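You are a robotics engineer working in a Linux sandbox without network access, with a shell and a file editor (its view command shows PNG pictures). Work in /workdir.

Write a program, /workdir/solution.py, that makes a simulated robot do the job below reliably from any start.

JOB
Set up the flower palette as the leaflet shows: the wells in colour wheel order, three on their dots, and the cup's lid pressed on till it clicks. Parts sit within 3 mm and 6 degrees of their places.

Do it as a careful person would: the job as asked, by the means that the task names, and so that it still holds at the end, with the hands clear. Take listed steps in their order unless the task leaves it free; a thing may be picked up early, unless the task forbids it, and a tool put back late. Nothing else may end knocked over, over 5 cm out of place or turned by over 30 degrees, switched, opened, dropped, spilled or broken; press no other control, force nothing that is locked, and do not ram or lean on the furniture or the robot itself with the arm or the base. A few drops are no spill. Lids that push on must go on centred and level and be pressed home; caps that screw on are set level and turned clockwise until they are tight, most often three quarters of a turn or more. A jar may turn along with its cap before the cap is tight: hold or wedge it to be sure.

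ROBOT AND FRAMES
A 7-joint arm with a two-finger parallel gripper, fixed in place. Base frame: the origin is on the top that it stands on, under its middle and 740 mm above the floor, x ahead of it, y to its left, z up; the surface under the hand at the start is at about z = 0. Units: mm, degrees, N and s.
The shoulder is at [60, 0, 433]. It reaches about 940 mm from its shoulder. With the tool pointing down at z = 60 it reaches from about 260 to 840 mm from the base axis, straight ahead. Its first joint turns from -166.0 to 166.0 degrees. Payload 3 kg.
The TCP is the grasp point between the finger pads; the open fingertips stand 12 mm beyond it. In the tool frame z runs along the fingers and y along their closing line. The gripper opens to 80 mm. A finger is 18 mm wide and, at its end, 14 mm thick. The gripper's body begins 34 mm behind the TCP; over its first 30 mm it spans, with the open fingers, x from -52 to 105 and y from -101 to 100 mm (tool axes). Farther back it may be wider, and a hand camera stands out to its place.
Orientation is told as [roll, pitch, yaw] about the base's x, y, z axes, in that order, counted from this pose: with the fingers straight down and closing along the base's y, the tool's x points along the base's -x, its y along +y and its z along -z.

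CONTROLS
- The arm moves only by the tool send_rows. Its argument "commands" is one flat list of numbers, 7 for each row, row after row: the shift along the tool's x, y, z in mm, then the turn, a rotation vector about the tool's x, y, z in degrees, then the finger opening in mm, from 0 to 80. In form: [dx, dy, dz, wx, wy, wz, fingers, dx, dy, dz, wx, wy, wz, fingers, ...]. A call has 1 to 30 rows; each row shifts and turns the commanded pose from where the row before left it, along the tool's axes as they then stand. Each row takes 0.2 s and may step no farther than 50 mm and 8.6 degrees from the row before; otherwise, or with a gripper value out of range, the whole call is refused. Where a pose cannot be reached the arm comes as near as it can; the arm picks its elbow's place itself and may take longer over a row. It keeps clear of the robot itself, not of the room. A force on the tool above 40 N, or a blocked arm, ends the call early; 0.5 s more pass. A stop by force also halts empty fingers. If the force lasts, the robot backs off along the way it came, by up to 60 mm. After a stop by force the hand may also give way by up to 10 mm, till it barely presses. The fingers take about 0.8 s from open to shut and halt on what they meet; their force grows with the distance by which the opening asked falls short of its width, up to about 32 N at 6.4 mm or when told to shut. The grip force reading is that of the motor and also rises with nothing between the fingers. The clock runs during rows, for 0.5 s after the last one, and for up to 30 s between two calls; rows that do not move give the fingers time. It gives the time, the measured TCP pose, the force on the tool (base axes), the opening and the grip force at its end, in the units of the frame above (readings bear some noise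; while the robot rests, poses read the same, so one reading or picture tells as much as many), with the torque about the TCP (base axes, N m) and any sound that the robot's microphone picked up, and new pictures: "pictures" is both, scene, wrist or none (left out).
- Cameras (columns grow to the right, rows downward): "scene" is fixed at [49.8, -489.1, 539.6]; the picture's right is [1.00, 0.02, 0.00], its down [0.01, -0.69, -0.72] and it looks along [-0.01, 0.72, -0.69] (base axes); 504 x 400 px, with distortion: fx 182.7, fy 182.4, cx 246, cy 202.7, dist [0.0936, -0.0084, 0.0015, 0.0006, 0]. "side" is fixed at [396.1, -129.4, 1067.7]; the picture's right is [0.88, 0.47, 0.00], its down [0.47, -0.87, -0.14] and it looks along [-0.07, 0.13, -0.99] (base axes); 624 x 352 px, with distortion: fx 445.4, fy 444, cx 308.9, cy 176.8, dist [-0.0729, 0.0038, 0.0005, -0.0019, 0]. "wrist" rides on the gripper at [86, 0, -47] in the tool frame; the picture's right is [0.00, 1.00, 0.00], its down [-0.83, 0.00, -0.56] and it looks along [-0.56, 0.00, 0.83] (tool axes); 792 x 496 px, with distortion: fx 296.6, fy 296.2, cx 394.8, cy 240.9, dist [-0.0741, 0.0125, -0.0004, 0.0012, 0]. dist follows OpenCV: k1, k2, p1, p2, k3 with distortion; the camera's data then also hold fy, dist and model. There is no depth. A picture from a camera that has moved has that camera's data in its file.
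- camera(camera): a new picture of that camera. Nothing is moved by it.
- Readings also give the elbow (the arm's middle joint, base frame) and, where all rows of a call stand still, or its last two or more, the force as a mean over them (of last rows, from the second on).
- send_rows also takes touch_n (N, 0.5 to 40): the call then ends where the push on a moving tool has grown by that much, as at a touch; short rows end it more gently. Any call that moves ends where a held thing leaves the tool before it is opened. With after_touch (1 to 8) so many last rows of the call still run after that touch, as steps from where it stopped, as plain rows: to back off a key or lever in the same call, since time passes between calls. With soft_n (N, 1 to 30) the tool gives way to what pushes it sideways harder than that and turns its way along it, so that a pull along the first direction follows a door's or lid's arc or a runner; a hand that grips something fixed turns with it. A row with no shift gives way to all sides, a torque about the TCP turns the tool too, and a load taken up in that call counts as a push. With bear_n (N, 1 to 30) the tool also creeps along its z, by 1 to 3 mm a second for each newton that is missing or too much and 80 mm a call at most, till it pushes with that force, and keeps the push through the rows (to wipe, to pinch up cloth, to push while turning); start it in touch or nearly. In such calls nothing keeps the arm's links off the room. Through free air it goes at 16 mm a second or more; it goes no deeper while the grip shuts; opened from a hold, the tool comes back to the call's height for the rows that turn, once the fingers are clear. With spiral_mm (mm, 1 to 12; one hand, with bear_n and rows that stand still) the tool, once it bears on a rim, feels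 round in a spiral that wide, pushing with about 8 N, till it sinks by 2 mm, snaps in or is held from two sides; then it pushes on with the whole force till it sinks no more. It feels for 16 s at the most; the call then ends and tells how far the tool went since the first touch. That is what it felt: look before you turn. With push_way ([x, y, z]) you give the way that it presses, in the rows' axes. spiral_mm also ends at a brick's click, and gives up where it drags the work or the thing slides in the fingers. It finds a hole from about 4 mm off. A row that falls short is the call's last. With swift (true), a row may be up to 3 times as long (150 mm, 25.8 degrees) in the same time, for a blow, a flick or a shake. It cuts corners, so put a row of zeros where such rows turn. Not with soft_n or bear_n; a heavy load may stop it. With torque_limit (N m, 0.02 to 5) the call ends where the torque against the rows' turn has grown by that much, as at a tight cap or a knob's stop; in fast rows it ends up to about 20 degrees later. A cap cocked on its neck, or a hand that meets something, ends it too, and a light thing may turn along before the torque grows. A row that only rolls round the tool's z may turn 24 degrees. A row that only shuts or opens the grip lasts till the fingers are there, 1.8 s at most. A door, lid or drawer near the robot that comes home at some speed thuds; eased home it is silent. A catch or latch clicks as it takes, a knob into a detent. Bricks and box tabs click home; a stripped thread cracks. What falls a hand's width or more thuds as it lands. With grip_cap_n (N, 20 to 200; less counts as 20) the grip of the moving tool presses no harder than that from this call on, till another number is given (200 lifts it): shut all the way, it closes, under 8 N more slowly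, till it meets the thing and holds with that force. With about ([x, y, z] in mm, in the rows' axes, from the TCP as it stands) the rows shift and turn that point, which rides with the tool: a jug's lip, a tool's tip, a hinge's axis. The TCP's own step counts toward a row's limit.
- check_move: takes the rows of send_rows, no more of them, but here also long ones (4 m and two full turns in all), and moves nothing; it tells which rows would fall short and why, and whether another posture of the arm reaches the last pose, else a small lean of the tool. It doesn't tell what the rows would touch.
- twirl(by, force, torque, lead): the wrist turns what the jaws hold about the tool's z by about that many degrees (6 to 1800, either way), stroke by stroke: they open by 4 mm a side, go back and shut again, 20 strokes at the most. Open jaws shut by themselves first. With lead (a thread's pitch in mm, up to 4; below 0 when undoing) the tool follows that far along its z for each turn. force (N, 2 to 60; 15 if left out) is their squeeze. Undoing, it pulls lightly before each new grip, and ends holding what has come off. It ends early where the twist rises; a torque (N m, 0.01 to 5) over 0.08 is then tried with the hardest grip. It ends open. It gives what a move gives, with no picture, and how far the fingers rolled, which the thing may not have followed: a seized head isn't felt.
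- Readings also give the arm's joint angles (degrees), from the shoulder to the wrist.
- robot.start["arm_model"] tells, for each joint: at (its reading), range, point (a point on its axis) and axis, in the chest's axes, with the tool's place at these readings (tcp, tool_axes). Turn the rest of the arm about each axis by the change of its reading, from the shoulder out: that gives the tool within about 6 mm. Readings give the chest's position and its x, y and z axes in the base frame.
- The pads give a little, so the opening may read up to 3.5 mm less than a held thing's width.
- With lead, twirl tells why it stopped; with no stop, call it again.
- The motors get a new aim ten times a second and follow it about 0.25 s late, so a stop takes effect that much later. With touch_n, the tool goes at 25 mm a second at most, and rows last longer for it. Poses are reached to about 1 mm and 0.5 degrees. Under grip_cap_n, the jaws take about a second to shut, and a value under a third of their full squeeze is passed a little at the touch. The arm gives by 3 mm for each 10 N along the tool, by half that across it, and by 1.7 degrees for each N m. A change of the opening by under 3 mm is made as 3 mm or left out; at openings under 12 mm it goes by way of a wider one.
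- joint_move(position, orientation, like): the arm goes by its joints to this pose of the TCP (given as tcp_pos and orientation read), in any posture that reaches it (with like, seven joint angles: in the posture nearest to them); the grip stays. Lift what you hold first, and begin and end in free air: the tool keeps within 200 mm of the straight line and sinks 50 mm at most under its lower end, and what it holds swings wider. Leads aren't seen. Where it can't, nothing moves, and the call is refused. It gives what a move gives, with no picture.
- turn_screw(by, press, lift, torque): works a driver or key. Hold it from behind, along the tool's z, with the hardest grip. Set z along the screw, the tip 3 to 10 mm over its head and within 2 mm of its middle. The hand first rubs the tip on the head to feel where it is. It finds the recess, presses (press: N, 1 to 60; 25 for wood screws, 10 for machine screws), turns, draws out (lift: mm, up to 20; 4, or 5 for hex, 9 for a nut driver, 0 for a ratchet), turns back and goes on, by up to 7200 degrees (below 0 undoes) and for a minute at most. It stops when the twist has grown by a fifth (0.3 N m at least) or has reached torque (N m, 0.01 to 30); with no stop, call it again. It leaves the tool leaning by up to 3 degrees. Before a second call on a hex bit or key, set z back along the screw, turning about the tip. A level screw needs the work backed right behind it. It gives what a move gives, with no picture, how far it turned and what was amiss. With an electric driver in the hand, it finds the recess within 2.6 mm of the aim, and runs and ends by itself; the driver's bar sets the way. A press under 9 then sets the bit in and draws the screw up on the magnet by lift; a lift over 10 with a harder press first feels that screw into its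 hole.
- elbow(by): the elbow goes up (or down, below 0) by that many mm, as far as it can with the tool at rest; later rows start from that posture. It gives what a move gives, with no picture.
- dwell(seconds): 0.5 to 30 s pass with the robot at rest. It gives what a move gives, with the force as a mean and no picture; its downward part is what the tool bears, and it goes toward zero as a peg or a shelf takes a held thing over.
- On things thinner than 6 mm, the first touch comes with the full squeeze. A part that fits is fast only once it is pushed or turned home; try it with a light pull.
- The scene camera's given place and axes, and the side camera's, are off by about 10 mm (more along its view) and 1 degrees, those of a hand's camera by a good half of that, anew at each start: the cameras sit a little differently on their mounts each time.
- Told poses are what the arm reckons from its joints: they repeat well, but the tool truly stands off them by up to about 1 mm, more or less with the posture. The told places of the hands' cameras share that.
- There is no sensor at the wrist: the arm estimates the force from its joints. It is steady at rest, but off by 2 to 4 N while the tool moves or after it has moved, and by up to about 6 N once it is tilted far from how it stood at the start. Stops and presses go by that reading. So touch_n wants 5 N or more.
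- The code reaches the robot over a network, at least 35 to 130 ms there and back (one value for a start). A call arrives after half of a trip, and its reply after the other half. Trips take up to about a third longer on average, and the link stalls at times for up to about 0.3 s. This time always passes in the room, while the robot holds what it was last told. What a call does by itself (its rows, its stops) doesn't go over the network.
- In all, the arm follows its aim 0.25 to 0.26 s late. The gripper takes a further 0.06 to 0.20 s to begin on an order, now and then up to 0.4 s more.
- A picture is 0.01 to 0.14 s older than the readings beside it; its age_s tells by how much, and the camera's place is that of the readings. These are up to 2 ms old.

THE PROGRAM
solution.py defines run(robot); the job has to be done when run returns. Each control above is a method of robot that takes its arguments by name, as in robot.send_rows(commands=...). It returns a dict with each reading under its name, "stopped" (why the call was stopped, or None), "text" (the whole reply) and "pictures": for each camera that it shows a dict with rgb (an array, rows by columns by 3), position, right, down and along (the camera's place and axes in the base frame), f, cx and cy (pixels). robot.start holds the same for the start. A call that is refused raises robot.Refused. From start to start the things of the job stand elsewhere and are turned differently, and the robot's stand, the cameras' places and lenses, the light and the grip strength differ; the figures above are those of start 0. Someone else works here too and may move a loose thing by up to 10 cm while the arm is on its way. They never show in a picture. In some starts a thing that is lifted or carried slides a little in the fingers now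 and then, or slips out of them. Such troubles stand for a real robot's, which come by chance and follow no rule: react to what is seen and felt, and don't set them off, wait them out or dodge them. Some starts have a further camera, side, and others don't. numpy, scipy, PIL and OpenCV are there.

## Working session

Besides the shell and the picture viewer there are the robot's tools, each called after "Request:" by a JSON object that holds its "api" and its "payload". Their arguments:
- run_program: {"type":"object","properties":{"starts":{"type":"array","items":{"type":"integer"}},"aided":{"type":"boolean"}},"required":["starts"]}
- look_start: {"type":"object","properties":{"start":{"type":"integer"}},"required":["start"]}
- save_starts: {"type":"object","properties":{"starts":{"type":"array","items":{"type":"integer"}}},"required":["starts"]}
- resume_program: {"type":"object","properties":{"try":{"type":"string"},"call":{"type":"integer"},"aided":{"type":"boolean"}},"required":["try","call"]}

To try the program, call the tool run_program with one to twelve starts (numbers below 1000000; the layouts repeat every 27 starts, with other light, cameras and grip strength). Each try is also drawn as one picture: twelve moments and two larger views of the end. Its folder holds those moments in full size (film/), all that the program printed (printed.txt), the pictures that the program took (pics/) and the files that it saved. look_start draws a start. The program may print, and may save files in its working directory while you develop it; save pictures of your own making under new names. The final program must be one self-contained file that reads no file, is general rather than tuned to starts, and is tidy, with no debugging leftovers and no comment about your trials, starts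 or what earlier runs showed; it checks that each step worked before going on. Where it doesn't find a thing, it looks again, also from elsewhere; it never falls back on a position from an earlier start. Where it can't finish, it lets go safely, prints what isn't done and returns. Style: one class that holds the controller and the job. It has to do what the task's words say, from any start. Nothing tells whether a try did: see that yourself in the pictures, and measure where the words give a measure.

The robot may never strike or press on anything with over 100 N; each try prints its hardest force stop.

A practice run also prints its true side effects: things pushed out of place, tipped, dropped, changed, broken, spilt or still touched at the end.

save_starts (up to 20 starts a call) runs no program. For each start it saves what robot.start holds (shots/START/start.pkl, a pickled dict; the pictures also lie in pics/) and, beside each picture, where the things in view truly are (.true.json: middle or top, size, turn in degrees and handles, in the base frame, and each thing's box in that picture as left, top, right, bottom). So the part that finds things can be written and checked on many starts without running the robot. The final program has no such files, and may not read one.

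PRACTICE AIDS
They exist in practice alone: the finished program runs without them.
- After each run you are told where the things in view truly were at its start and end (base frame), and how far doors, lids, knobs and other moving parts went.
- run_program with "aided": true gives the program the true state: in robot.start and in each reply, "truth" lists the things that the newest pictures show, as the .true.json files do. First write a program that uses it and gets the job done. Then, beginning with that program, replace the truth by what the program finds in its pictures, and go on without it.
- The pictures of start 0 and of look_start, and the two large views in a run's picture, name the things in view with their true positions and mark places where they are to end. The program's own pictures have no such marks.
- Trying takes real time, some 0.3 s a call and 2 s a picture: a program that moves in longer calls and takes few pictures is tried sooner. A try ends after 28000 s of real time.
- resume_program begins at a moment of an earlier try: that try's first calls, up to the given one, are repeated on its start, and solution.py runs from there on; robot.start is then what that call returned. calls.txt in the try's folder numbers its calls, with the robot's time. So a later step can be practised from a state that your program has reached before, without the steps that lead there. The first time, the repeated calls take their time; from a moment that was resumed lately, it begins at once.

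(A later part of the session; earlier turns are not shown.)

```bash
cd /workdir && ls && wc -l src/*.py && ls runs 2>/dev/null | tail -5
```

```text
bak
col.py
corr8.npy
dev.py
dl.py
e1.py
e2.py
ed.py
explore.py
geo.py
kin.py
lay.py
lidx.py
log.txt
m8.npy
m_a.txt
m_b.txt
mk.sh
mock.py
mont.py
pics
res.py
runs
shots
sm.sh
solution.py
src
start0
t1.py
t10.py
t11.py
t12.py
t13.py
t14.py
t15.py
t16.py
t17.py
t18.py
t19.py
t2.py
t20.py
t21.py
t22.py
t23.py
t24.py
t25.py
t26.py
t27.py
t28.py
t29.py
t3.py
t30.py
t31.py
t32.py
t33.py
t34.py
t35.pkl
t35.py
t36.py
t37.py
t38.py
t39.py
t4.py
t40.py
t41.py
t42.py
t43.py
t44.py
t45.py
t46.py
t47.py
t48.pkl
t48.py
t49.py
t5.py
t6.py
t7.py
t8.py
t9.py
variants.py
  161 src/a_head.py
  304 src/b_motion.py
  325 src/c_vision.py
  572 src/d_job.py
   21 src/x_drop.py
   75 src/x_log.py
   11 src/x_push.py
 1469 total
036_start13
036_start14
036_start17
036_start5
036_start9
```

```bash
cd /workdir && cat src/a_head.py src/b_motion.py
```

```text
"""Set up the flower palette: the dish, the twelve wells, the cup and its lid.

Lengths are in mm and angles in degrees. A pose is a 4 x 4 matrix in the base frame. A part's
origin is the middle of its foot; a well's x runs to its tip, the palette's to the yellow seat.
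"""
import itertools
from collections import namedtuple
from types import SimpleNamespace

import cv2
import numpy as np
from scipy.optimize import least_squares
from scipy.spatial import ConvexHull
from scipy.spatial.transform import Rotation
from scipy.stats import siegelslopes


def pose(x=0.0, y=0.0, z=0.0, yaw=0.0, pitch=0.0, roll=0.0):
    matrix = np.eye(4)
    matrix[:3, :3] = Rotation.from_euler("ZYX", [yaw, pitch, roll], degrees=True).as_matrix()
    matrix[:3, 3] = x, y, z
    return matrix


def shifted(frame, shift):
    matrix = frame.copy()
    matrix[:len(shift), 3] += shift
    return matrix


def placed(frame, points):
    return points @ frame[:3, :3].T + frame[:3, 3]


def heading(frame):
    return np.degrees(np.arctan2(-frame[0, 1], frame[1, 1]))


def upright(frame):
    return pose(*frame[:3, 3], heading(frame))


def tilt(frame):
    return np.degrees(np.arccos(min(frame[2, 2], 1)))


def fallen(frame):
    return tilt(frame) > 20


def settled(frame):
    return frame if fallen(frame) else upright(frame)


def turn_between(a, b):
    return np.degrees(Rotation.from_matrix(a[:3, :3].T @ b[:3, :3]).as_rotvec())


def differ(a, b, shift, turn):
    return np.linalg.norm(a[:3, 3] - b[:3, 3]) > shift or np.linalg.norm(turn_between(a, b)) > turn


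def wrapped(angle):
    return (angle + 180) % 360 - 180


def circle(radius, sides=24):
    angle = np.arange(sides) * 2 * np.pi / sides
    return radius * np.c_[np.cos(angle), np.sin(angle)]


def outward(outline):
    side = np.roll(outline, -1, 0) - outline
    return np.c_[side[:, 1], -side[:, 0]] / np.linalg.norm(side, axis=1)[:, None]


def grown(outline, by):
    after = outward(outline)
    before = np.roll(after, 1, 0)
    return outline + by * (after + before) / (1 + (after * before).sum(1))[:, None]


def level(outline, z):
    return np.c_[outline, np.full(len(outline), z)]


def prism(outline, foot, top):
    return np.r_[level(outline, foot), level(outline, top)]


def box(xs, ys, zs):
    return np.array([(x, y, z) for x in xs for y in ys for z in zs], float)


# The paints in wheel order: hue, and brightness against the well's white rim.
PAINTS = {
    "yellow": (48, 1.2), "amber": (34, 1.15), "orange": (16, 1.2), "red": (0, 1.05), "rose": (337, 1.17),
    "plum": (327, 0.65), "violet": (263, 0.9), "ultramarine": (237, 0.7), "sky blue": (208, 1.1),
    "teal": (178, 0.65), "green": (122, 0.55), "lime": (75, 0.9)}

# The parts. A wall is (outline, top, foot, facing, shading). It faces outward (1) or inward (-1);
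# shading says whether the level face is sure to be the brighter one at its top and at its foot.
PETAL = np.array([(28, 0), (12, 16), (-4, 16), (-28, 5), (-28, -5), (-4, -16), (12, -16)])
SEATS = [pose(yaw=-30 * k) @ pose(94, 0, 14) for k in range(12)]
DOTS = {"yellow": 0, "red": 3, "ultramarine": 7}
DOT_PLACES = np.array([placed(SEATS[k], np.array([3.5, 0, 0.2])) for k in DOTS.values()])
WALLS = {
    "well": [(PETAL, 20, 0, 1, (1, 0)), (grown(PETAL, -1.6), 20, 16.5, -1, (1, 0))],
    "dish": [(circle(52.2, 32), 13, 0, 1, (1, 0)), (circle(49, 32), 13, None, -1, (1, 0)),
             (circle(26.3), 26, None, 1, (1, 0)), (circle(22.9), 26, None, -1, (1, 0))],
    "cup": [(circle(22.1), 46, 0, 1, (0, 0)), (circle(19), 46, None, -1, (1, 0))],
    "lid": [(circle(23.4), 10.8, 7.8, 1, (0, 0)), (circle(9.3, 12), 23.9, None, 1, (0, 0))],
    "palette": [(circle(131, 96), 14, None, 1, (0, 0)),
                (circle(55.8, 32), 19, 14, 1, (1, 1)), (circle(53.3, 32), 19, 14, -1, (1, 1))]
    + [(placed(seat, level(grown(PETAL, by), 0))[:, :2], 19, 14, facing, (1, 1))
       for seat in SEATS for by, facing in ((1.15, -1), (3.65, 1))],
}
BODIES = {
    "well": [prism(PETAL, 0, 20)],
    "dish": [prism(circle(52, 16), 0, 13), prism(circle(26, 16), 0, 26)],
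    "cup": [prism(circle(22, 16), 0, 46)],
    "lid": [prism(circle(23.5, 16), 0, 10.5), prism(circle(9, 8), 0, 25)],
    "palette": [prism(circle(131, 24), 0, 19)],
}
# How well a part's edges must fit a picture: where it is expected, and anywhere else.
LEAST_FIT = {"well": (0.33, 0.35), "dish": (0.38, 0.45), "cup": (0.38, 0.45), "lid": (0.38, 0.48), "palette": (0.3, 0.36)}
# The leaflet's steps: each part, what it goes on, and its pose there.
STEPS = {"dish": ("palette", pose(z=14)), **{name: ("palette", seat) for name, seat in zip(PAINTS, SEATS)},
         "cup": ("dish", pose(z=3.5)), "lid": ("cup", pose(z=39))}
# How each kind is handled: the fingertips' height above its foot, its width, the opening to let it go,
# how far the hand rises to be clear of it, and how deep its seat is.
Hold = namedtuple("Hold", "tips width release rise depth")
HOLDS = {"well": Hold(7.5, 32, 37, 25, 5), "dish": Hold(14.5, 53, 68, 25, 5),
         "cup": Hold(28, 44, 60, 33, 23), "lid": Hold(12.5, 17, 36, 25, 7)}
# From the leaflet's foot: the leaflet, and the space behind it, above it and at the side wall that the arm keeps out of.
LEAFLET = np.r_[box((0, 193), (-320, 320), (0,)), box((96,), (-320, 320), (265,))]
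KEEP_OUT = [box((195, 600), (-1500, 1500), (0, 1500)), box((15, 600), (-1500, 1500), (560, 1500)),
            box((-1500, 600), (565, 1500), (0, 1500))]

# The arm. The hand frame is the tool frame turned over: z runs up the fingers, x to the camera.
LINKS = [(0, 333, 0), (0, 0, -90), (0, 316, 90), (82.5, 0, 90), (-82.5, 384, -90), (0, 0, 90), (88, 0, 90)]
JOINT_SIGN = np.array([1, 1, 1, -1, 1, -1, 1])
JOINT_ZERO = np.array([0, 0, 0, 0, 0, 180, 45])
ARM_FOOT = pose(60, 0, 100)
SHOULDER = np.array([60, 0, 433.0])
FLANGE = pose(z=207, yaw=135, roll=180)
CAMERA = np.array([86, 0, 47.0])
PLATE = box((-193, 147), (-130, 216), (70, 100))
POLE = prism(circle(35, 8) + (-160, 185), 100, 1500)
HAND = [box((-20, 20), (-102, 102), (36, 116)), box((-52, -20), (-16, 16), (49, 87))] + [
    np.array([(x, y, z) for x, z in side for y in (-15, 15)], float)
    for side in ([(79, 68), (100, 55), (94, 90), (114, 75)], [(20, 96), (20, 110), (84, 76), (94, 90)])]
FINGER = [box((-9, 9), (0, 14), (-12, 20)), box((-10, 10), (0, 31), (20, 36))]
# Balls that cover the arm: link (0 is the base), x, y, z in the link's frame, radius.
BALLS = np.array([
    (0, 0, 0, 50, 78), (0, -60, 0, 50, 80), (0, 0, 0, 100, 65), (0, -100, 0, 50, 70),
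    (1, 0, -80, 0, 60), (1, 0, -30, 0, 60), (1, 0, -20, -60, 60), (1, 0, 0, -120, 60), (1, 0, 0, -170, 60),
    (2, 0, 0, 30, 60), (2, 0, 0, 80, 60), (2, 0, -60, 20, 60), (2, 0, -120, 0, 60), (2, 0, -170, 0, 60),
    (3, 0, 0, -100, 60), (3, 80, 60, 0, 55), (4, 0, 0, 60, 55), (4, -80, 80, 0, 60),
    (5, 0, 0, -220, 60), (5, 0, 50, -180, 50), (5, 0, 85, -120, 35), (5, 0, 92, -70, 35), (5, 0, 65, 0, 62),
    (6, 0, 0, 0, 50), (6, 80, -10, 0, 50), (6, 80, 35, 0, 52), (7, 0, 0, 70, 50), (7, 45, 45, 85, 32)])


class PaletteJob:
    """Drives the arm through the job, with the wrist camera as its eye."""

    def __init__(self, robot):
        self.robot = robot
        self.reply = robot.start
        self.range = np.array(robot.start["arm_model"]["range"], float)
        self.aim = self.hand()
        self.opening = 80.0
        self.mount = np.zeros(6)
        self.white = np.ones(3, np.float32)
        self.edges = {kind: self.edge_model(walls) for kind, walls in WALLS.items()}
        self.bodies = {kind: [self.solid(body) for body in bodies] for kind, bodies in BODIES.items()}
        self.hand_solids = [self.solid(block) for block in HAND]
        self.finger_solids = [self.solid(block) for block in FINGER]
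        self.hand_skin = np.concatenate([self.skin(block) for block in HAND])
        self.finger_skin = np.concatenate([self.skin(block) for block in FINGER])
        self.stand = [(np.eye(4), self.solid(block)) for block in (PLATE, POLE)]
        self.furniture = []
        self.parts = {}
        self.home = set()
        self.lost = {}
        self.spots = []
        self.failed = []
        self.barred = []
        self.way_back = []
        self.held = None
        self.clicked = False

    # Geometry: a solid is a convex body, given by the directions and distances of its bounding planes.

    @staticmethod
    def solid(corners):
        ways = np.delete(box((-1, 0, 1), (-1, 0, 1), (-1, 0, 1)), 13, 0)
        ways = np.r_[ConvexHull(corners).equations[:, :3], ways]
        ways = np.unique(np.round(ways / np.linalg.norm(ways, axis=1)[:, None], 4), axis=0)
        return ways, (corners @ ways.T).max(0)

    @staticmethod
    def skin(corners):
        """Points about 10 mm apart along the edges of a block of eight corners."""
        pairs = [(corners[i], corners[i | bit]) for i in range(8) for bit in (1, 2, 4) if not i & bit]
        return np.concatenate([np.linspace(a, b, int(np.linalg.norm(b - a) / 10) + 2) for a, b in pairs])

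    @staticmethod
    def gaps(points, solids):
        """How far each point is from the nearest of the (frame, solid) pairs."""
        nearest = np.full(points.shape[:-1], np.inf)
        for frame, (ways, limits) in solids:
            beyond = (points - frame[:3, 3]) @ (frame[:3, :3] @ ways.T) - limits
            nearest = np.minimum(nearest, beyond.max(-1))
        return nearest

    @staticmethod
    def hidden(eye, points, solids, margin=0.0):
        """Which points cannot be seen from the eye for one of the solids, grown by the margin."""
        blocked = np.zeros(len(points), bool)
        for frame, (ways, limits) in solids:
            ways = frame[:3, :3] @ ways.T
            rate = (eye - points) @ ways + 1e-9
            share = (limits + margin - (points - frame[:3, 3]) @ ways) / rate
            enters = np.where(rate < 0, share, 0).max(1).clip(0, None)
            blocked |= enters < np.where(rate > 0, share, 1).min(1).clip(None, 1)
        return blocked

    @staticmethod
    def kind(name):
        return "well" if name in PAINTS else name

    @staticmethod
    def called(name):
        return f"{name} well" if name in PAINTS else name

    def things(self, *but):
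        """The solids of the parts that stand about."""
        but += (self.held.name,) if self.held else ()
        return [(frame, body) for name, frame in self.parts.items() if name not in but
                for body in self.bodies[self.kind(name)]]

    # Kinematics and clearances.

    @staticmethod
    def link(index, angles):
        a, d, alpha = LINKS[index]
        turn = np.tile(pose(z=d), (len(angles), 1, 1))
        turn[:, 0, 0] = turn[:, 1, 1] = np.cos(angles)
        turn[:, 1, 0] = np.sin(angles)
        turn[:, 0, 1] = -np.sin(angles)
        return pose(a, roll=alpha) @ turn

    def frames(self, joints):
        """The frames of the base, the seven links and the hand, for each row of joint readings."""
        angles = np.radians(joints * JOINT_SIGN + JOINT_ZERO)
        frames = [np.tile(ARM_FOOT, (len(joints), 1, 1))]
        for index in range(7):
            frames.append(frames[-1] @ self.link(index, angles[:, index]))
        return np.stack(frames + [frames[-1] @ FLANGE], 1)

    def solve(self, hand):
        """Joint readings that give this pose of the hand, one set for every few degrees of the last joint."""
        t7 = np.radians(np.arange(*self.range[6], 3.0) + JOINT_ZERO[6])
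        sixth = hand @ np.linalg.inv(FLANGE) @ np.linalg.inv(self.link(6, t7))
        v = np.einsum("nji,nj->ni", sixth[:, :3, :3], SHOULDER - sixth[:, :3, 3])
        offset, upper, fore = LINKS[3][0], LINKS[2][1], LINKS[4][1]
        a, b = np.hypot(upper, offset), np.hypot(fore, offset)
        solutions = []
        with np.errstate(invalid="ignore"):
            t4 = np.arccos((a * a + b * b - (v * v).sum(1)) / (2 * a * b))
            t4 += np.arctan2(upper, offset) + np.arctan2(fore, offset) - 2 * np.pi
            elbow = self.link(3, t4)
            u = np.array([-offset, 0, -upper]) @ elbow[:, :3, :3] - (-offset, fore, 0)
            bend = np.arcsin(u[:, 1] / np.hypot(v[:, 0], v[:, 1]))
            for t6 in np.array([bend, np.pi - bend]) - np.arctan2(v[:, 1], v[:, 0]):
                wrist = self.link(5, t6)
                w = np.einsum("nij,nj->ni", wrist[:, :3, :3], v) * np.sign(u[:, :1])
                t5 = np.arctan2(-w[:, 1], w[:, 0])
                third = sixth[:, :3, :3] @ (elbow @ self.link(4, t5) @ wrist)[:, :3, :3].transpose(0, 2, 1)
                for side in (1, -1):
                    t1 = np.arctan2(side * third[:, 1, 2], side * third[:, 0, 2])
                    t2 = side * np.arccos(third[:, 2, 2].clip(-1, 1))
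                    t3 = np.arctan2(side * third[:, 2, 1], -side * third[:, 2, 0])
                    solutions.append(np.c_[t1, t2, t3, t4, t5, t6, t7])
        joints = (np.degrees(np.concatenate(solutions)) - JOINT_ZERO) * JOINT_SIGN
        joints[:, 5] = wrapped(joints[:, 5] - 90) + 90
        return joints[((joints > self.range[:, 0]) & (joints < self.range[:, 1])).all(1)]

    def arm_room(self, frames):
        """The links' spare clearance to the robot itself and to the furniture, for each posture."""
        link, radius = BALLS[:, 0], BALLS[:, 4]
        balls = np.einsum("nbij,bj->nbi", frames[:, link, :3], np.c_[BALLS[:, 1:4], np.ones(len(BALLS))])
        trunk, wrist, moving = link <= 2, link >= 5, link >= 3
        apart = np.linalg.norm(balls[:, trunk, None] - balls[:, None, wrist], axis=-1)
        apart -= radius[trunk, None] + radius[wrist]
        hand = frames[:, -1]
        in_hand = (balls[:, link <= 5] - hand[:, None, :3, 3]) @ hand[:, :3, :3]
        to_hand = self.gaps(in_hand, [(np.eye(4), solid) for solid in self.hand_solids]) - radius[link <= 5]
        to_room = self.gaps(balls[:, moving], self.stand + self.furniture) - radius[moving]
        to_table = balls[:, moving, 2] - radius[moving] - 55
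        return np.c_[apart.min(1), to_hand, to_room - 5, to_table].min(1) - 14

    def hand_points(self, hands, opening, load):
        finger = self.finger_skin + (0, opening / 2, 0)
        skin = np.r_[self.hand_skin, finger, finger * (1, -1, 1)]
        if load:
            skin = np.r_[skin, placed(load.grip, np.concatenate(BODIES[self.kind(load.name)]))]
        return skin @ hands[:, :3, :3].transpose(0, 2, 1) + hands[:, None, :3, 3]

    def hand_room(self, hands, opening, load=None):
        """The spare clearance of the hand and its load to the stand and the furniture, for each pose."""
        hands = np.asarray(hands)
        points = self.hand_points(hands, opening, load)
        corners = (PLATE - hands[:, None, :3, 3]) @ hands[:, :3, :3]
        poked = self.gaps(corners, [(np.eye(4), solid) for solid in self.hand_solids])
        return np.c_[self.gaps(points, self.stand[:1]), self.gaps(points, self.furniture) - 2, poked].min(1) - 7

    def low_room(self, hands, opening, things, load=None):
        """The clearance of the hand and its load to the table and these things, for each pose."""
        points = self.hand_points(np.asarray(hands), opening, load)
        room = points[..., 2].copy()
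        low = room < 95
        for frame, body in things:
            near = low & (np.abs(points[..., :2] - frame[:2, 3]).max(-1) < body[1].max() + 20)
            room[near] = np.minimum(room[near], self.gaps(points[near], [(frame, body)]))
        return room.min(1)

    def postures(self, hand, spare=9.0):
        """The postures for a pose of the hand that have this much room to spare, and how awkward each is."""
        joints = self.solve(hand)
        if not len(joints):
            return joints, np.zeros(0)
        play = np.minimum(joints - self.range[:, 0], self.range[:, 1] - joints).min(1)
        room = np.minimum(self.arm_room(self.frames(joints)), 3 * (play - 3))
        cost = np.abs(joints[:, [2, 4]]) @ (0.8, 0.4) + 3 * (25 - room).clip(0, None)
        for failed in self.failed:
            cost += 150 * np.exp(-np.abs(joints - failed).max(1) / 25)
        return joints[room > spare], cost[room > spare]

    # Motion.

    def hand(self):
        roll, pitch, yaw = self.reply["orientation"]
        return pose(*self.reply["tcp_pos"], yaw, pitch, roll) @ pose(yaw=180)

    def joints(self):
        return np.array(self.reply["joint angles"], float)

    def rows_to(self, goals, step):
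        rows, here = [], self.aim
        for goal in goals:
            shift, turn = goal[:3, 3] - here[:3, 3], turn_between(here, goal)
            count = int(max(np.linalg.norm(shift) / step, np.linalg.norm(turn) / 7)) + 1
            axes = here[:3, :3]
            for _ in range(count):
                rows += [*(shift @ axes / count * (1, -1, -1)), *(turn / count * (1, -1, -1)), self.opening]
                axes = axes @ Rotation.from_rotvec(turn / count, degrees=True).as_matrix()
            here = goal
        return [float(number) for number in rows]

    def reachable(self, *goals):
        return "fall short" not in self.robot.check_move(commands=self.rows_to(goals, 25))["text"]

    def glide(self, *goals, step=25.0, touch=None, pictures="none"):
        """Move the hand in straight lines. Returns whether it got there without a stop."""
        begin = self.aim
        guard = {"touch_n": touch} if touch else {}
        self.reply = self.robot.send_rows(commands=self.rows_to(goals, step), pictures=pictures, **guard)
        self.clicked |= "snap" in str(self.reply.get("heard"))
        self.aim = goals[-1]
        if "on the row's line" in (self.reply["stopped"] or "") and len(goals) == 1:
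            line = self.aim[:3, 3] - begin[:3, 3]
            share = (self.hand()[:3, 3] - begin[:3, 3]) @ line / max(line @ line, 1e-6)
            self.aim = shifted(self.aim, (np.clip(share, 0, 1) - 1) * line)
        elif self.reply["stopped"]:
            self.aim = self.hand()
        self.check_hold()
        return not self.reply["stopped"]

    def check_hold(self):
        if self.held and self.reply["grip_width"] < self.held.width - 4:
            name, grip, self.held = self.held.name, self.held.grip, None
            self.lost[name] = self.hand() @ grip
            del self.parts[name]
            raise RuntimeError(f"the {self.called(name)} slipped out of the fingers")

    def fingers(self, opening, pictures="none"):
        self.opening = float(opening)
        self.glide(self.aim, pictures=pictures)

    def path_is_clear(self, way):
        """Whether straight joint moves through these postures keep their distance from everything."""
        joints = np.concatenate([np.linspace(a, b, int(np.abs(b - a).max() / 2.5) + 3) for a, b in zip(way, way[1:])])
        frames = self.frames(joints)
        room = self.arm_room(frames)
        if room.min() < min(0, room[0] - 1):
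            return False
        hands, opening = frames[:, -1], self.reply["grip_width"]
        tilts = [tilt(hand @ self.held.grip) for hand in hands] if self.held else [0]
        if max(tilts) > max(25, tilts[0] + 10, tilts[-1] + 10):
            return False
        rooms = (self.hand_room(hands, opening, self.held) - 3, hands[:, 2, 3] - 65,
                 self.low_room(hands, opening, self.things(), self.held) - 10)
        return all(room.min() >= min(0, room[0] - 1, room[-1] - 1) for room in rooms)

    def route(self, goal):
        """Postures that lead to the goal round the base, low and without tipping what is held."""
        start = self.joints()
        if not self.held and self.path_is_clear([start, goal]):
            return [goal]
        hands = self.frames(np.linspace(start, goal, 25))[:, -1]
        yaws = np.unwrap([heading(hand) for hand in hands], period=360)[[0, -1]]
        x, y, z = (hands[[0, -1], :3, 3] - SHOULDER * (1, 1, 0)).T
        ends = np.c_[np.hypot(x, y), np.arctan2(y, x), z, yaws, -np.degrees(np.arcsin(hands[[0, -1], 2, 0]))]
        count = int(np.abs(goal - start).max() / 40) + 1
        detours = [(lift, push, whole) for lift in (0, 20, 45, 90, 160) for push in (0, 40, -40, 90, -90, 150)
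                   for whole in (False, True)]
        for lift, push, whole in sorted(detours, key=lambda d: d[0] + 0.3 * abs(d[1]) + 10 * d[2]):
            shares = np.linspace(0, 1, count + 1 + bool(lift or push or whole))
            way = [start]
            for share in shares if whole else shares[1:-1]:
                radius, bearing, height, yaw, pitch = ends[0] + share * (ends[1] - ends[0])
                place = SHOULDER[:2] + (radius + push) * np.array([np.cos(bearing), np.sin(bearing)])
                joints, cost = self.postures(pose(*place, height + lift, yaw, pitch))
                if not len(joints):
                    break
                way.append(joints[(np.abs(joints - start - share * (goal - start)).sum(1) + 0.3 * cost).argmin()])
            else:
                if self.path_is_clear(way + [goal]):
                    return way[1:] + [goal]
        return None

    def swing(self, joints, halvings=3):
        """Make a straight joint move, in halves if it is refused. Returns whether the arm got there."""
        hand = self.frames(joints[None])[0, -1]
        orientation = Rotation.from_matrix((hand @ pose(yaw=180))[:3, :3]).as_euler("xyz", degrees=True)
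        try:
            self.reply = self.robot.joint_move(
                position=hand[:3, 3].tolist(), orientation=orientation.tolist(), like=joints.tolist())
        except self.robot.Refused:
            if halvings and np.abs(joints - self.joints()).max() > 15:
                return self.swing((self.joints() + joints) / 2, halvings - 1) and self.swing(joints, halvings - 1)
            self.failed.append(joints)
            return False
        self.aim = self.hand() if self.reply["stopped"] else hand
        self.check_hold()
        if self.reply["stopped"]:
            raise RuntimeError("the arm was stopped on its way")
        return True

    def travel(self, goal):
        """Go through free air to a posture. Returns whether there was a way."""
        way = self.route(goal)
        return way is not None and all(self.swing(joints) for joints in way)

    def go_to(self, hands):
        """Travel to the handiest of these poses of the hand. Returns whether one was reached."""
        options = []
        for hand in hands:
            if self.hand_room([hand], self.opening)[0] > 10:
                joints, cost = self.postures(hand)
                cost = cost + 0.25 * np.abs(joints - self.joints()).sum(1)
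                options += [(cost.min(), joints[cost.argmin()])] if len(joints) else []
        return any(self.travel(joints) for _, joints in sorted(options, key=lambda option: option[0])[:4])
```

```bash
cd /workdir && cat src/c_vision.py
```

```text
    # Pictures.

    def view(self, picture):
        """A wrist picture, with the camera's told pose and the fingers that stand in its way."""
        told = pose(*picture["position"])
        axes = np.array([picture[axis] for axis in ("right", "down", "along")])
        told[:3, :3] = Rotation.from_matrix(axes.T).as_matrix()
        lens = np.array([[picture["f"], 0, picture["cx"]], [0, picture["fy"], picture["cy"]], [0, 0, 1.0]])
        fingers = [(self.hand() @ pose(yaw=yaw) @ pose(y=self.reply["grip_width"] / 2), solid)
                   for yaw in (0, 180) for solid in self.finger_solids]
        rgb = np.asarray(picture["rgb"], np.float32)
        return SimpleNamespace(told=told, lens=lens, dist=np.array(picture["dist"], float), fingers=fingers,
                               rgb=cv2.GaussianBlur(rgb, (0, 0), 1), log=np.log(cv2.GaussianBlur(rgb, (0, 0), 0.7) + 12))

    def look(self):
        self.glide(self.aim, pictures="wrist")
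        return self.view(self.reply["pictures"]["wrist"])

    def eye(self, view):
        return view.told @ pose(*self.mount)

    def project(self, view, points):
        local = placed(np.linalg.inv(self.eye(view)), points)
        x, y = np.moveaxis(local[..., :2] / np.maximum(local[..., 2:], 1), -1, 0)
        r2 = np.minimum(x * x + y * y, 4)
        k1, k2, p1, p2, k3 = view.dist
        radial = 1 + r2 * (k1 + r2 * (k2 + r2 * k3))
        bent = np.stack([x * radial + 2 * p1 * x * y + p2 * (r2 + 2 * x * x),
                         y * radial + 2 * p2 * x * y + p1 * (r2 + 2 * y * y)], -1)
        return bent * np.diag(view.lens)[:2] + view.lens[:2, 2]

    def onto_plane(self, view, pixels, z):
        flat = cv2.undistortPointsIter(np.array(pixels, float).reshape(-1, 1, 2), view.lens, view.dist, None, None,
                                       (cv2.TERM_CRITERIA_COUNT, 20, 0))[:, 0]
        eye = self.eye(view)
        rays = level(flat, 1) @ eye[:3, :3].T
        return eye[:3, 3] + rays * (z - eye[2, 3]) / np.minimum(rays[:, 2:], -1e-3)

    @staticmethod
    def sample(image, pixels):
        places = pixels.reshape(len(pixels), -1, 2).astype(np.float32)
        values = cv2.remap(image, places, None, cv2.INTER_LINEAR, borderMode=cv2.BORDER_REPLICATE)
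        return values.reshape(pixels.shape[:-1] + image.shape[2:])

    @staticmethod
    def inside(view, pixels, border=4):
        return ((pixels > border) & (pixels < np.array(view.rgb.shape[1::-1]) - 1 - border)).all(-1)

    def hsv(self, rgb):
        balanced = np.array(rgb / self.white, np.float32)
        return cv2.cvtColor(balanced.reshape(1, -1, 3), cv2.COLOR_RGB2HSV).reshape(balanced.shape)

    def covers(self, view, name):
        """The solids that may hide this part from the camera."""
        solids = self.things("palette", name) + self.stand[:1] + self.furniture[:1] + view.fingers
        if self.held and self.held.name != name:
            solids += [(self.hand() @ self.held.grip, body) for body in self.bodies[self.kind(self.held.name)]]
        return solids

    # Fitting a part's edges to a picture.

    @staticmethod
    def edge_model(walls):
        """Short edges as (end, end, normal, normal, way to the brighter side, showing).

        Showing says whether the edge is seen when none, one or both of its normals face the eye.
        """
        edges, up, none = [], np.array([0, 0, 1.0]), np.zeros(3)
        corner, hollow, outline_only = (0, 1, 1), (0, 0, 1), (0, 1, 0)
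        for outline, top, foot, facing, shading in walls:
            normals = level(outward(outline) * facing, 0)
            for i, (a, b) in enumerate(zip(outline, np.roll(outline, -1, 0))):
                normal, outer = normals[i], facing > 0
                lines = [(np.r_[a, top], np.r_[b, top], up, normal * outer, -normal * shading[0], corner)]
                if foot is not None:
                    lines.append((np.r_[a, foot], np.r_[b, foot], normal, -up * facing, normal * shading[1],
                                  corner if outer else hollow))
                    if outer and top - foot > 15:
                        lines.append((np.r_[a, foot], np.r_[a, top], normal, normals[i - 1], none, outline_only))
                for begin, end, *faces in lines:
                    cuts = np.linspace(begin, end, int(np.linalg.norm(end - begin) / 14) + 2)
                    edges += [(*ends, *faces) for ends in zip(cuts, cuts[1:])]
        return np.array(edges)

    def profiles(self, view, kind, frame, reach, covers):
        """For each edge in sight, the contrast across it in half pixels, and how it moves with the pose."""
        eye, edges = self.eye(view)[:3, 3], self.edges[kind]
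        to_eye = placed(np.linalg.inv(frame), eye) - edges[:, 0]
        facing = ((to_eye[:, None] * edges[:, 2:4]).sum(2) > 0).sum(1)
        edges = edges[edges[np.arange(len(edges)), 5, facing] > 0]
        local = np.linspace(edges[:, 0], edges[:, 1], 9, axis=1)[:, 1:-1]
        points = placed(frame, local)
        pixels = self.project(view, points)
        probes = points[:, ::3].reshape(-1, 3)
        own = [(frame, body) for body in self.bodies[kind][1:]]
        covered = self.hidden(eye, probes, covers, 1.5) | self.hidden(eye, probes, own, -1)
        along = pixels[:, -1] - pixels[:, 0]
        length = np.linalg.norm(along, axis=1)
        seen = ~covered.reshape(-1, 3).any(1) & self.inside(view, pixels).all(1) & (length > 2)
        if seen.sum() < 8:
            return None
        across = (along[:, ::-1] * (1, -1))[seen] / length[seen, None]
        middles, pixels = local[seen, 3], pixels[seen]
        moved = np.array([self.project(view, placed(frame @ pose(*step), middles)) for step in 0.1 * np.eye(6)])
        rates = ((moved - pixels[:, 3]) * across).sum(2).T / 0.1
        span = int(min(1.3 * np.linalg.norm(rates * reach, axis=1).max(), 60)) + 4
        offsets = np.arange(-2 * span - 1, 2 * span + 2) / 2
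        strips = self.sample(view.log, pixels[:, :, None] + offsets[:, None] * across[:, None, None]).mean(1)
        change = strips[:, 2:] - strips[:, :-2]
        brighter = self.project(view, placed(frame, middles + edges[seen, 4])) - pixels[:, 3]
        wrong_way = change.sum(2) * np.round((brighter * across).sum(1), 3)[:, None] < 0
        return np.linalg.norm(change, axis=2) * (~wrong_way | fallen(frame)), rates

    def fit(self, view, kind, guess, spread, covers):
        """The pose near the guess that suits the picture's edges best, and how well it does, from 0 to 1.

        The spread is the guess's uncertainty along and about its axes, in the order that pose takes them.
        """
        spread = np.maximum(spread, 0.01)
        reach = 2 * spread
        found = self.profiles(view, kind, guess, reach, covers)
        if found is None:
            return guess, 0.0
        contrast, rates = found
        strength = contrast / (contrast + 0.06)
        strength -= cv2.blur(strength, (15, 1))
        middle, best = strength.shape[1] // 2, np.zeros((1, 6))
        random = np.random.default_rng(0)
        for scale, blur, keep in ((1, 2.5, 40), (0.2, 1.2, 10), (0.07, 0.6, 1)):
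            steps = np.repeat(best, 4000 // len(best), 0) + random.uniform(-scale, scale, (4000, 6)) * reach
            steps = np.r_[best, steps.clip(-reach, reach)]
            index = (np.rint(2 * steps @ rates.T).astype(int) + middle).clip(0, 2 * middle)
            score = cv2.GaussianBlur(strength, (13, 1), blur)[np.arange(len(rates)), index].sum(1)
            best = steps[np.argsort(0.05 * ((steps / spread) ** 2).sum(1) - score)[:keep]]
        step = best[0]
        for window in (4, 3, 3):
            found = self.profiles(view, kind, guess @ pose(*step), 0, covers)
            if found is None:
                return guess, 0.0
            contrast, rates = found
            rows, middle = np.arange(len(rates)), contrast.shape[1] // 2
            near = np.arange(middle - window, middle + window + 1)
            peaks = (contrast[:, near] >= contrast[:, near - 1]) & (contrast[:, near] > contrast[:, near + 1])
            index = near[(peaks * contrast[:, near] * np.exp(-((near - middle) / window) ** 2)).argmax(1)]
            left, top, right = (contrast[rows, index + k] for k in (-1, 0, 1))
            offset = (index - middle + ((right - left) / np.maximum(4 * top - 2 * left - 2 * right, 1e-6)).clip(-1, 1)) / 2
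            weight = peaks.any(1) * top / (top + 0.04) / (1 + offset ** 2)
            normal = rates.T * weight / 0.4 ** 2
            step = step + np.linalg.solve(normal @ rates + np.diag(spread ** -2), normal @ offset - step / spread ** 2)
        return guess @ pose(*step), weight.mean()

    # Finding things.

    def blobs(self, view, name, z):
        """Patches of a part's colour, as they would lie at this height: (centre, area, direction of length)."""
        hsv = self.hsv(view.rgb)
        hue, play, saturation = (195, 22, 0.15) if name == "cup" else (PAINTS[name][0], 13, 0.37)
        mask = (np.abs(wrapped(hsv[..., 0] - hue)) < play) & (hsv[..., 1] > saturation) & (hsv[..., 2] > 12)
        mask = cv2.morphologyEx(mask.astype(np.uint8), cv2.MORPH_OPEN, np.ones((3, 3), np.uint8))
        found = []
        for contour in cv2.findContours(mask, cv2.RETR_EXTERNAL, cv2.CHAIN_APPROX_NONE)[0]:
            if len(contour) < 16 or not self.inside(view, contour, 1).all():
                continue
            outline = self.onto_plane(view, contour, z)[:, :2]
            m = cv2.moments((outline - outline[0]).astype(np.float32))
            if m["m00"] > 60:
                centre = np.r_[outline[0] + np.array([m["m10"], m["m01"]]) / m["m00"], z]
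                found.append((centre, m["m00"], np.degrees(np.arctan2(2 * m["mu11"], m["mu20"] - m["mu02"])) / 2))
        return found

    def rings(self, view, radius, z):
        """The likeliest centres of a level ring of this radius and height."""
        corner = self.eye(view)[:2, 3] - 360
        grid = box(range(720), range(720), (z,)).reshape(720, 720, 3) + (*corner, 0)
        pixels = self.project(view, grid)
        flat = self.sample(view.log, pixels).mean(2)
        dx, dy = (np.gradient(flat, axis=axis) * self.inside(view, pixels) for axis in (0, 1))
        slopes = (dx + 1j * dy) ** 2 / (dx ** 2 + dy ** 2 + 0.02 ** 2)
        x, y = np.ogrid[-60:61, -60:61]
        ring = np.exp(-((np.hypot(x, y) - radius) / 1.5) ** 2 + 2j * np.arctan2(y, x))
        votes = sum(cv2.filter2D(part(slopes).astype(np.float32), -1, part(ring)) for part in (np.real, np.imag))
        peaks = np.argwhere(votes == cv2.dilate(votes, np.ones((21, 21))))
        return [grid[i, k] for i, k in peaks[np.argsort(-votes[tuple(peaks.T)])[:8]]]

    def colours(self, view, frame, outline, z):
        return self.sample(view.rgb, self.project(view, placed(frame, level(outline, z))))

    def looks_right(self, view, name, frame):
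        """Whether what stands at this pose has the part's colour."""
        if name in PAINTS:
            hue, saturation, value = self.hsv(np.median(self.colours(view, frame, circle(6), 16.5), 0))
            corners = grown(PETAL, -0.8)
            rim = np.linspace(corners, np.roll(corners, 1, 0), 5).reshape(-1, 2)
            value /= np.percentile(self.colours(view, frame, rim, 20)[:, 1], 80)
            hues, values = np.array(list(PAINTS.values())).T
            misses = np.hypot(wrapped(hue - hues) / 4, np.log(max(value, 0.01) / values) / 0.25)
            return saturation > 0.35 and list(PAINTS)[misses.argmin()] == name
        if name == "palette":
            return True
        if tilt(frame) > 55:
            # The cup's open end is far darker than its wall, its closed end is not.
            mouth = placed(np.linalg.inv(frame), self.eye(view)[:3, 3])[2] > 23
            end = np.median(self.colours(view, frame, circle(12), 46 * mouth))
            wall = np.median(self.colours(view, pose(*placed(frame, np.array([0, 0, 23]))), circle(8), 20))
            return end < 0.5 * wall if mouth else end > 0.75 * wall
        radius, z = {"dish": (38, 3), "cup": (14, 46), "lid": (17, 10)}[name]
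        hue, saturation, value = self.hsv(np.median(self.colours(view, frame, circle(radius), z), 0))
        value /= np.percentile(self.colours(view, frame, circle(radius + 25), 0)[:, 1], 75) + 1
        bluish = saturation > 0.2 and abs(hue - 195) < 30
        return {"dish": saturation < 0.25 and value > 0.5, "cup": bluish, "lid": value < 0.5 and not bluish}[name]

    def match(self, view, name, guess, spread):
        """The part's pose near the guess and the quality of the fit, which is 0 if it isn't there."""
        spread = np.array(spread, float)
        spread[3] *= name == "palette" or name in PAINTS
        frame, quality = self.fit(view, self.kind(name), guess, spread, self.covers(view, name))
        return frame, quality if quality > LEAST_FIT[self.kind(name)][0] else 0.0

    def spot(self, view, name):
        """Where the picture shows the part, wherever that may be, and the quality of the fit, as with match."""
        if name == "palette":
            found = self.dots(view)
            guesses = [found[0]] if found else [
                pose(*centre[:2], 0, heading(self.parts[name])) for centre in self.rings(view, 55, 19)]
        elif name in PAINTS:
            guesses = [pose(*centre[:2], foot, direction + turn) @ pose(-1.5) for foot in (3, 16)
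                       for centre, area, direction in self.blobs(view, name, foot + 17) if 400 < area < 1700
                       for turn in (0, 180)]
        else:
            radius, z = {"dish": (50.5, 13), "cup": (20, 46), "lid": (23.5, 10)}[name]
            guesses = [pose(*centre[:2], foot) for foot in (3, 16) for centre in self.rings(view, radius, foot + z)]
        matches = self.matches(view, name, guesses, (3, 3, 2, 6, 0, 0))
        best = self.likeliest(view, name, matches)
        if best[1] < 0.55 and name in self.lost and self.kind(name) in ("well", "cup"):
            tumbled = self.matches(view, name, self.tumbles(view, name), (3, 3, 3, 5, 5, 5))
            return self.likeliest(view, name, matches + [(frame, fit - 0.04) for frame, fit in tumbled if fit > 0.5])
        return best

    def matches(self, view, name, guesses, spread):
        """The matches near these guesses. Those that lie high count for less."""
        kind, found = self.kind(name), []
        for guess in guesses:
            top = placed(guess, np.array([[0, 0, 20.0]]))
            if not self.hidden(self.eye(view)[:3, 3], top, self.covers(view, name))[0]:
                frame, quality = self.match(view, name, guess, spread)
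                quality -= 0.003 * max(placed(guess, BODIES[kind][0])[:, 2].min() - 3, 0)
                found += [(frame, quality)] if quality > LEAST_FIT[kind][1] else []
        return found

    def likeliest(self, view, name, matches):
        """The best match that looks like the part, and is not in line with another thing."""
        eye = self.eye(view)[:3, 3]
        others = [frame for other, frame in self.parts.items() if other in PAINTS and other != name]
        for frame, quality in sorted(matches, key=lambda match: -match[1]):
            *lines, line = [placed(thing, np.array([0, 0, 17])) - eye for thing in others + [frame]]
            if all(np.linalg.norm(np.cross(line, other)) > 14 * np.linalg.norm(other) for other in lines):
                if self.looks_right(view, name, frame):
                    return frame, quality
                others.append(frame)
        return None, 0.0

    def tumbles(self, view, name):
        """Guesses at a well or the cup that lies on its side or leans on something, with a telling face in sight."""
        if name == "cup":
            heights, middle, turns, slants = (24, 37, 50), (0, 0, -23), range(0, 360, 20), [(0, 90), (0, 20)]
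        else:
            heights, middle, turns = (17, 28, 39), (-1.5, 0, -17), (-15, 0, 15, 165, 180, 195)
            slants = [(pitch, roll) for pitch in (0, 25, -25) for roll in (0, 25, -25, 45, -45, 68, -68, 90, -90)]
        for z in heights:
            for centre, area, direction in self.blobs(view, name, z):
                to_eye = self.eye(view)[:3, 3] - centre
                for turn, slant in itertools.product(turns, slants) if 400 < area < 5000 else ():
                    guess = pose(*centre, direction + turn, *slant) @ pose(*middle)
                    facing = to_eye @ guess[:3, 2] / np.linalg.norm(to_eye)
                    if (abs(facing) if name == "cup" else facing) > 0.3:
                        yield guess

    def dots(self, view):
        """The palette's pose by its three dots, and the dots' pixels, or None."""
        model = DOT_PLACES[:, :2] @ (1, 1j)
        options = [[centre for centre, area, _ in self.blobs(view, name, DOT_PLACES[0, 2]) if 110 < area < 430]
                   for name in DOTS]
        least, best = 7, None
        for centres in map(np.array, itertools.product(*options)):
            seen = centres[:, :2] @ (1, 1j)
            stretch, origin = np.polyfit(model, seen, 1)
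            miss = np.std(seen - stretch * model) + 20 * abs(abs(stretch) - 1)
            if miss < least:
                least = miss
                best = pose(origin.real, origin.imag, 0, np.angle(stretch, deg=True)), self.project(view, centres)
        return best

    def calibrate(self, sightings):
        """Find how the camera sits on its mount, and the palette with it, from several views of the dots."""
        def misses(values):
            self.mount = values[:6]
            dots = placed(pose(*values[6:]), DOT_PLACES)
            pixels = [(self.project(view, dots) - seen).ravel() / 0.4 for view, seen in sightings]
            return np.r_[np.concatenate(pixels), values[:6] / (5, 5, 10, 0.7, 0.7, 0.7), values[8] / 0.3]

        palette = self.parts["palette"]
        result = least_squares(misses, np.r_[self.mount, palette[:3, 3], heading(palette)], loss="soft_l1")
        self.mount, self.parts["palette"] = result.x[:6], pose(*result.x[6:])
        return result

    def bare(self, views, points):
        """Which of these points show as bare table in any of the palette's views."""
        def tint(view, places):
            logs = np.log(self.sample(view.rgb, self.project(view, places)) / self.white + 2)
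            return logs - logs.mean(-1, keepdims=True)

        around = placed(self.parts["palette"], level(circle(146, 72), 0))
        table = np.median(np.concatenate([tint(view, around) for view in views]), 0)
        return np.any([self.inside(view, self.project(view, points))
                       & (np.linalg.norm(tint(view, points) - table, axis=-1) < np.linalg.norm(table) / 2)
                       for view in views], 0)

    def leaflet_foot(self, views):
        """The line where the bare table ends behind the palette, as a frame whose x points away."""
        along, across = np.arange(136, 240), np.arange(-100, 101, 8)
        points = placed(self.parts["palette"], box(along, across, (0,)).reshape(len(along), -1, 3))
        ends = along[np.cumsum(self.bare(views, points) - 0.5, 0).argmax(0)]
        slope, distance = siegelslopes(ends, across)
        return self.parts["palette"] @ pose(distance, yaw=-np.degrees(np.arctan(slope)))
```

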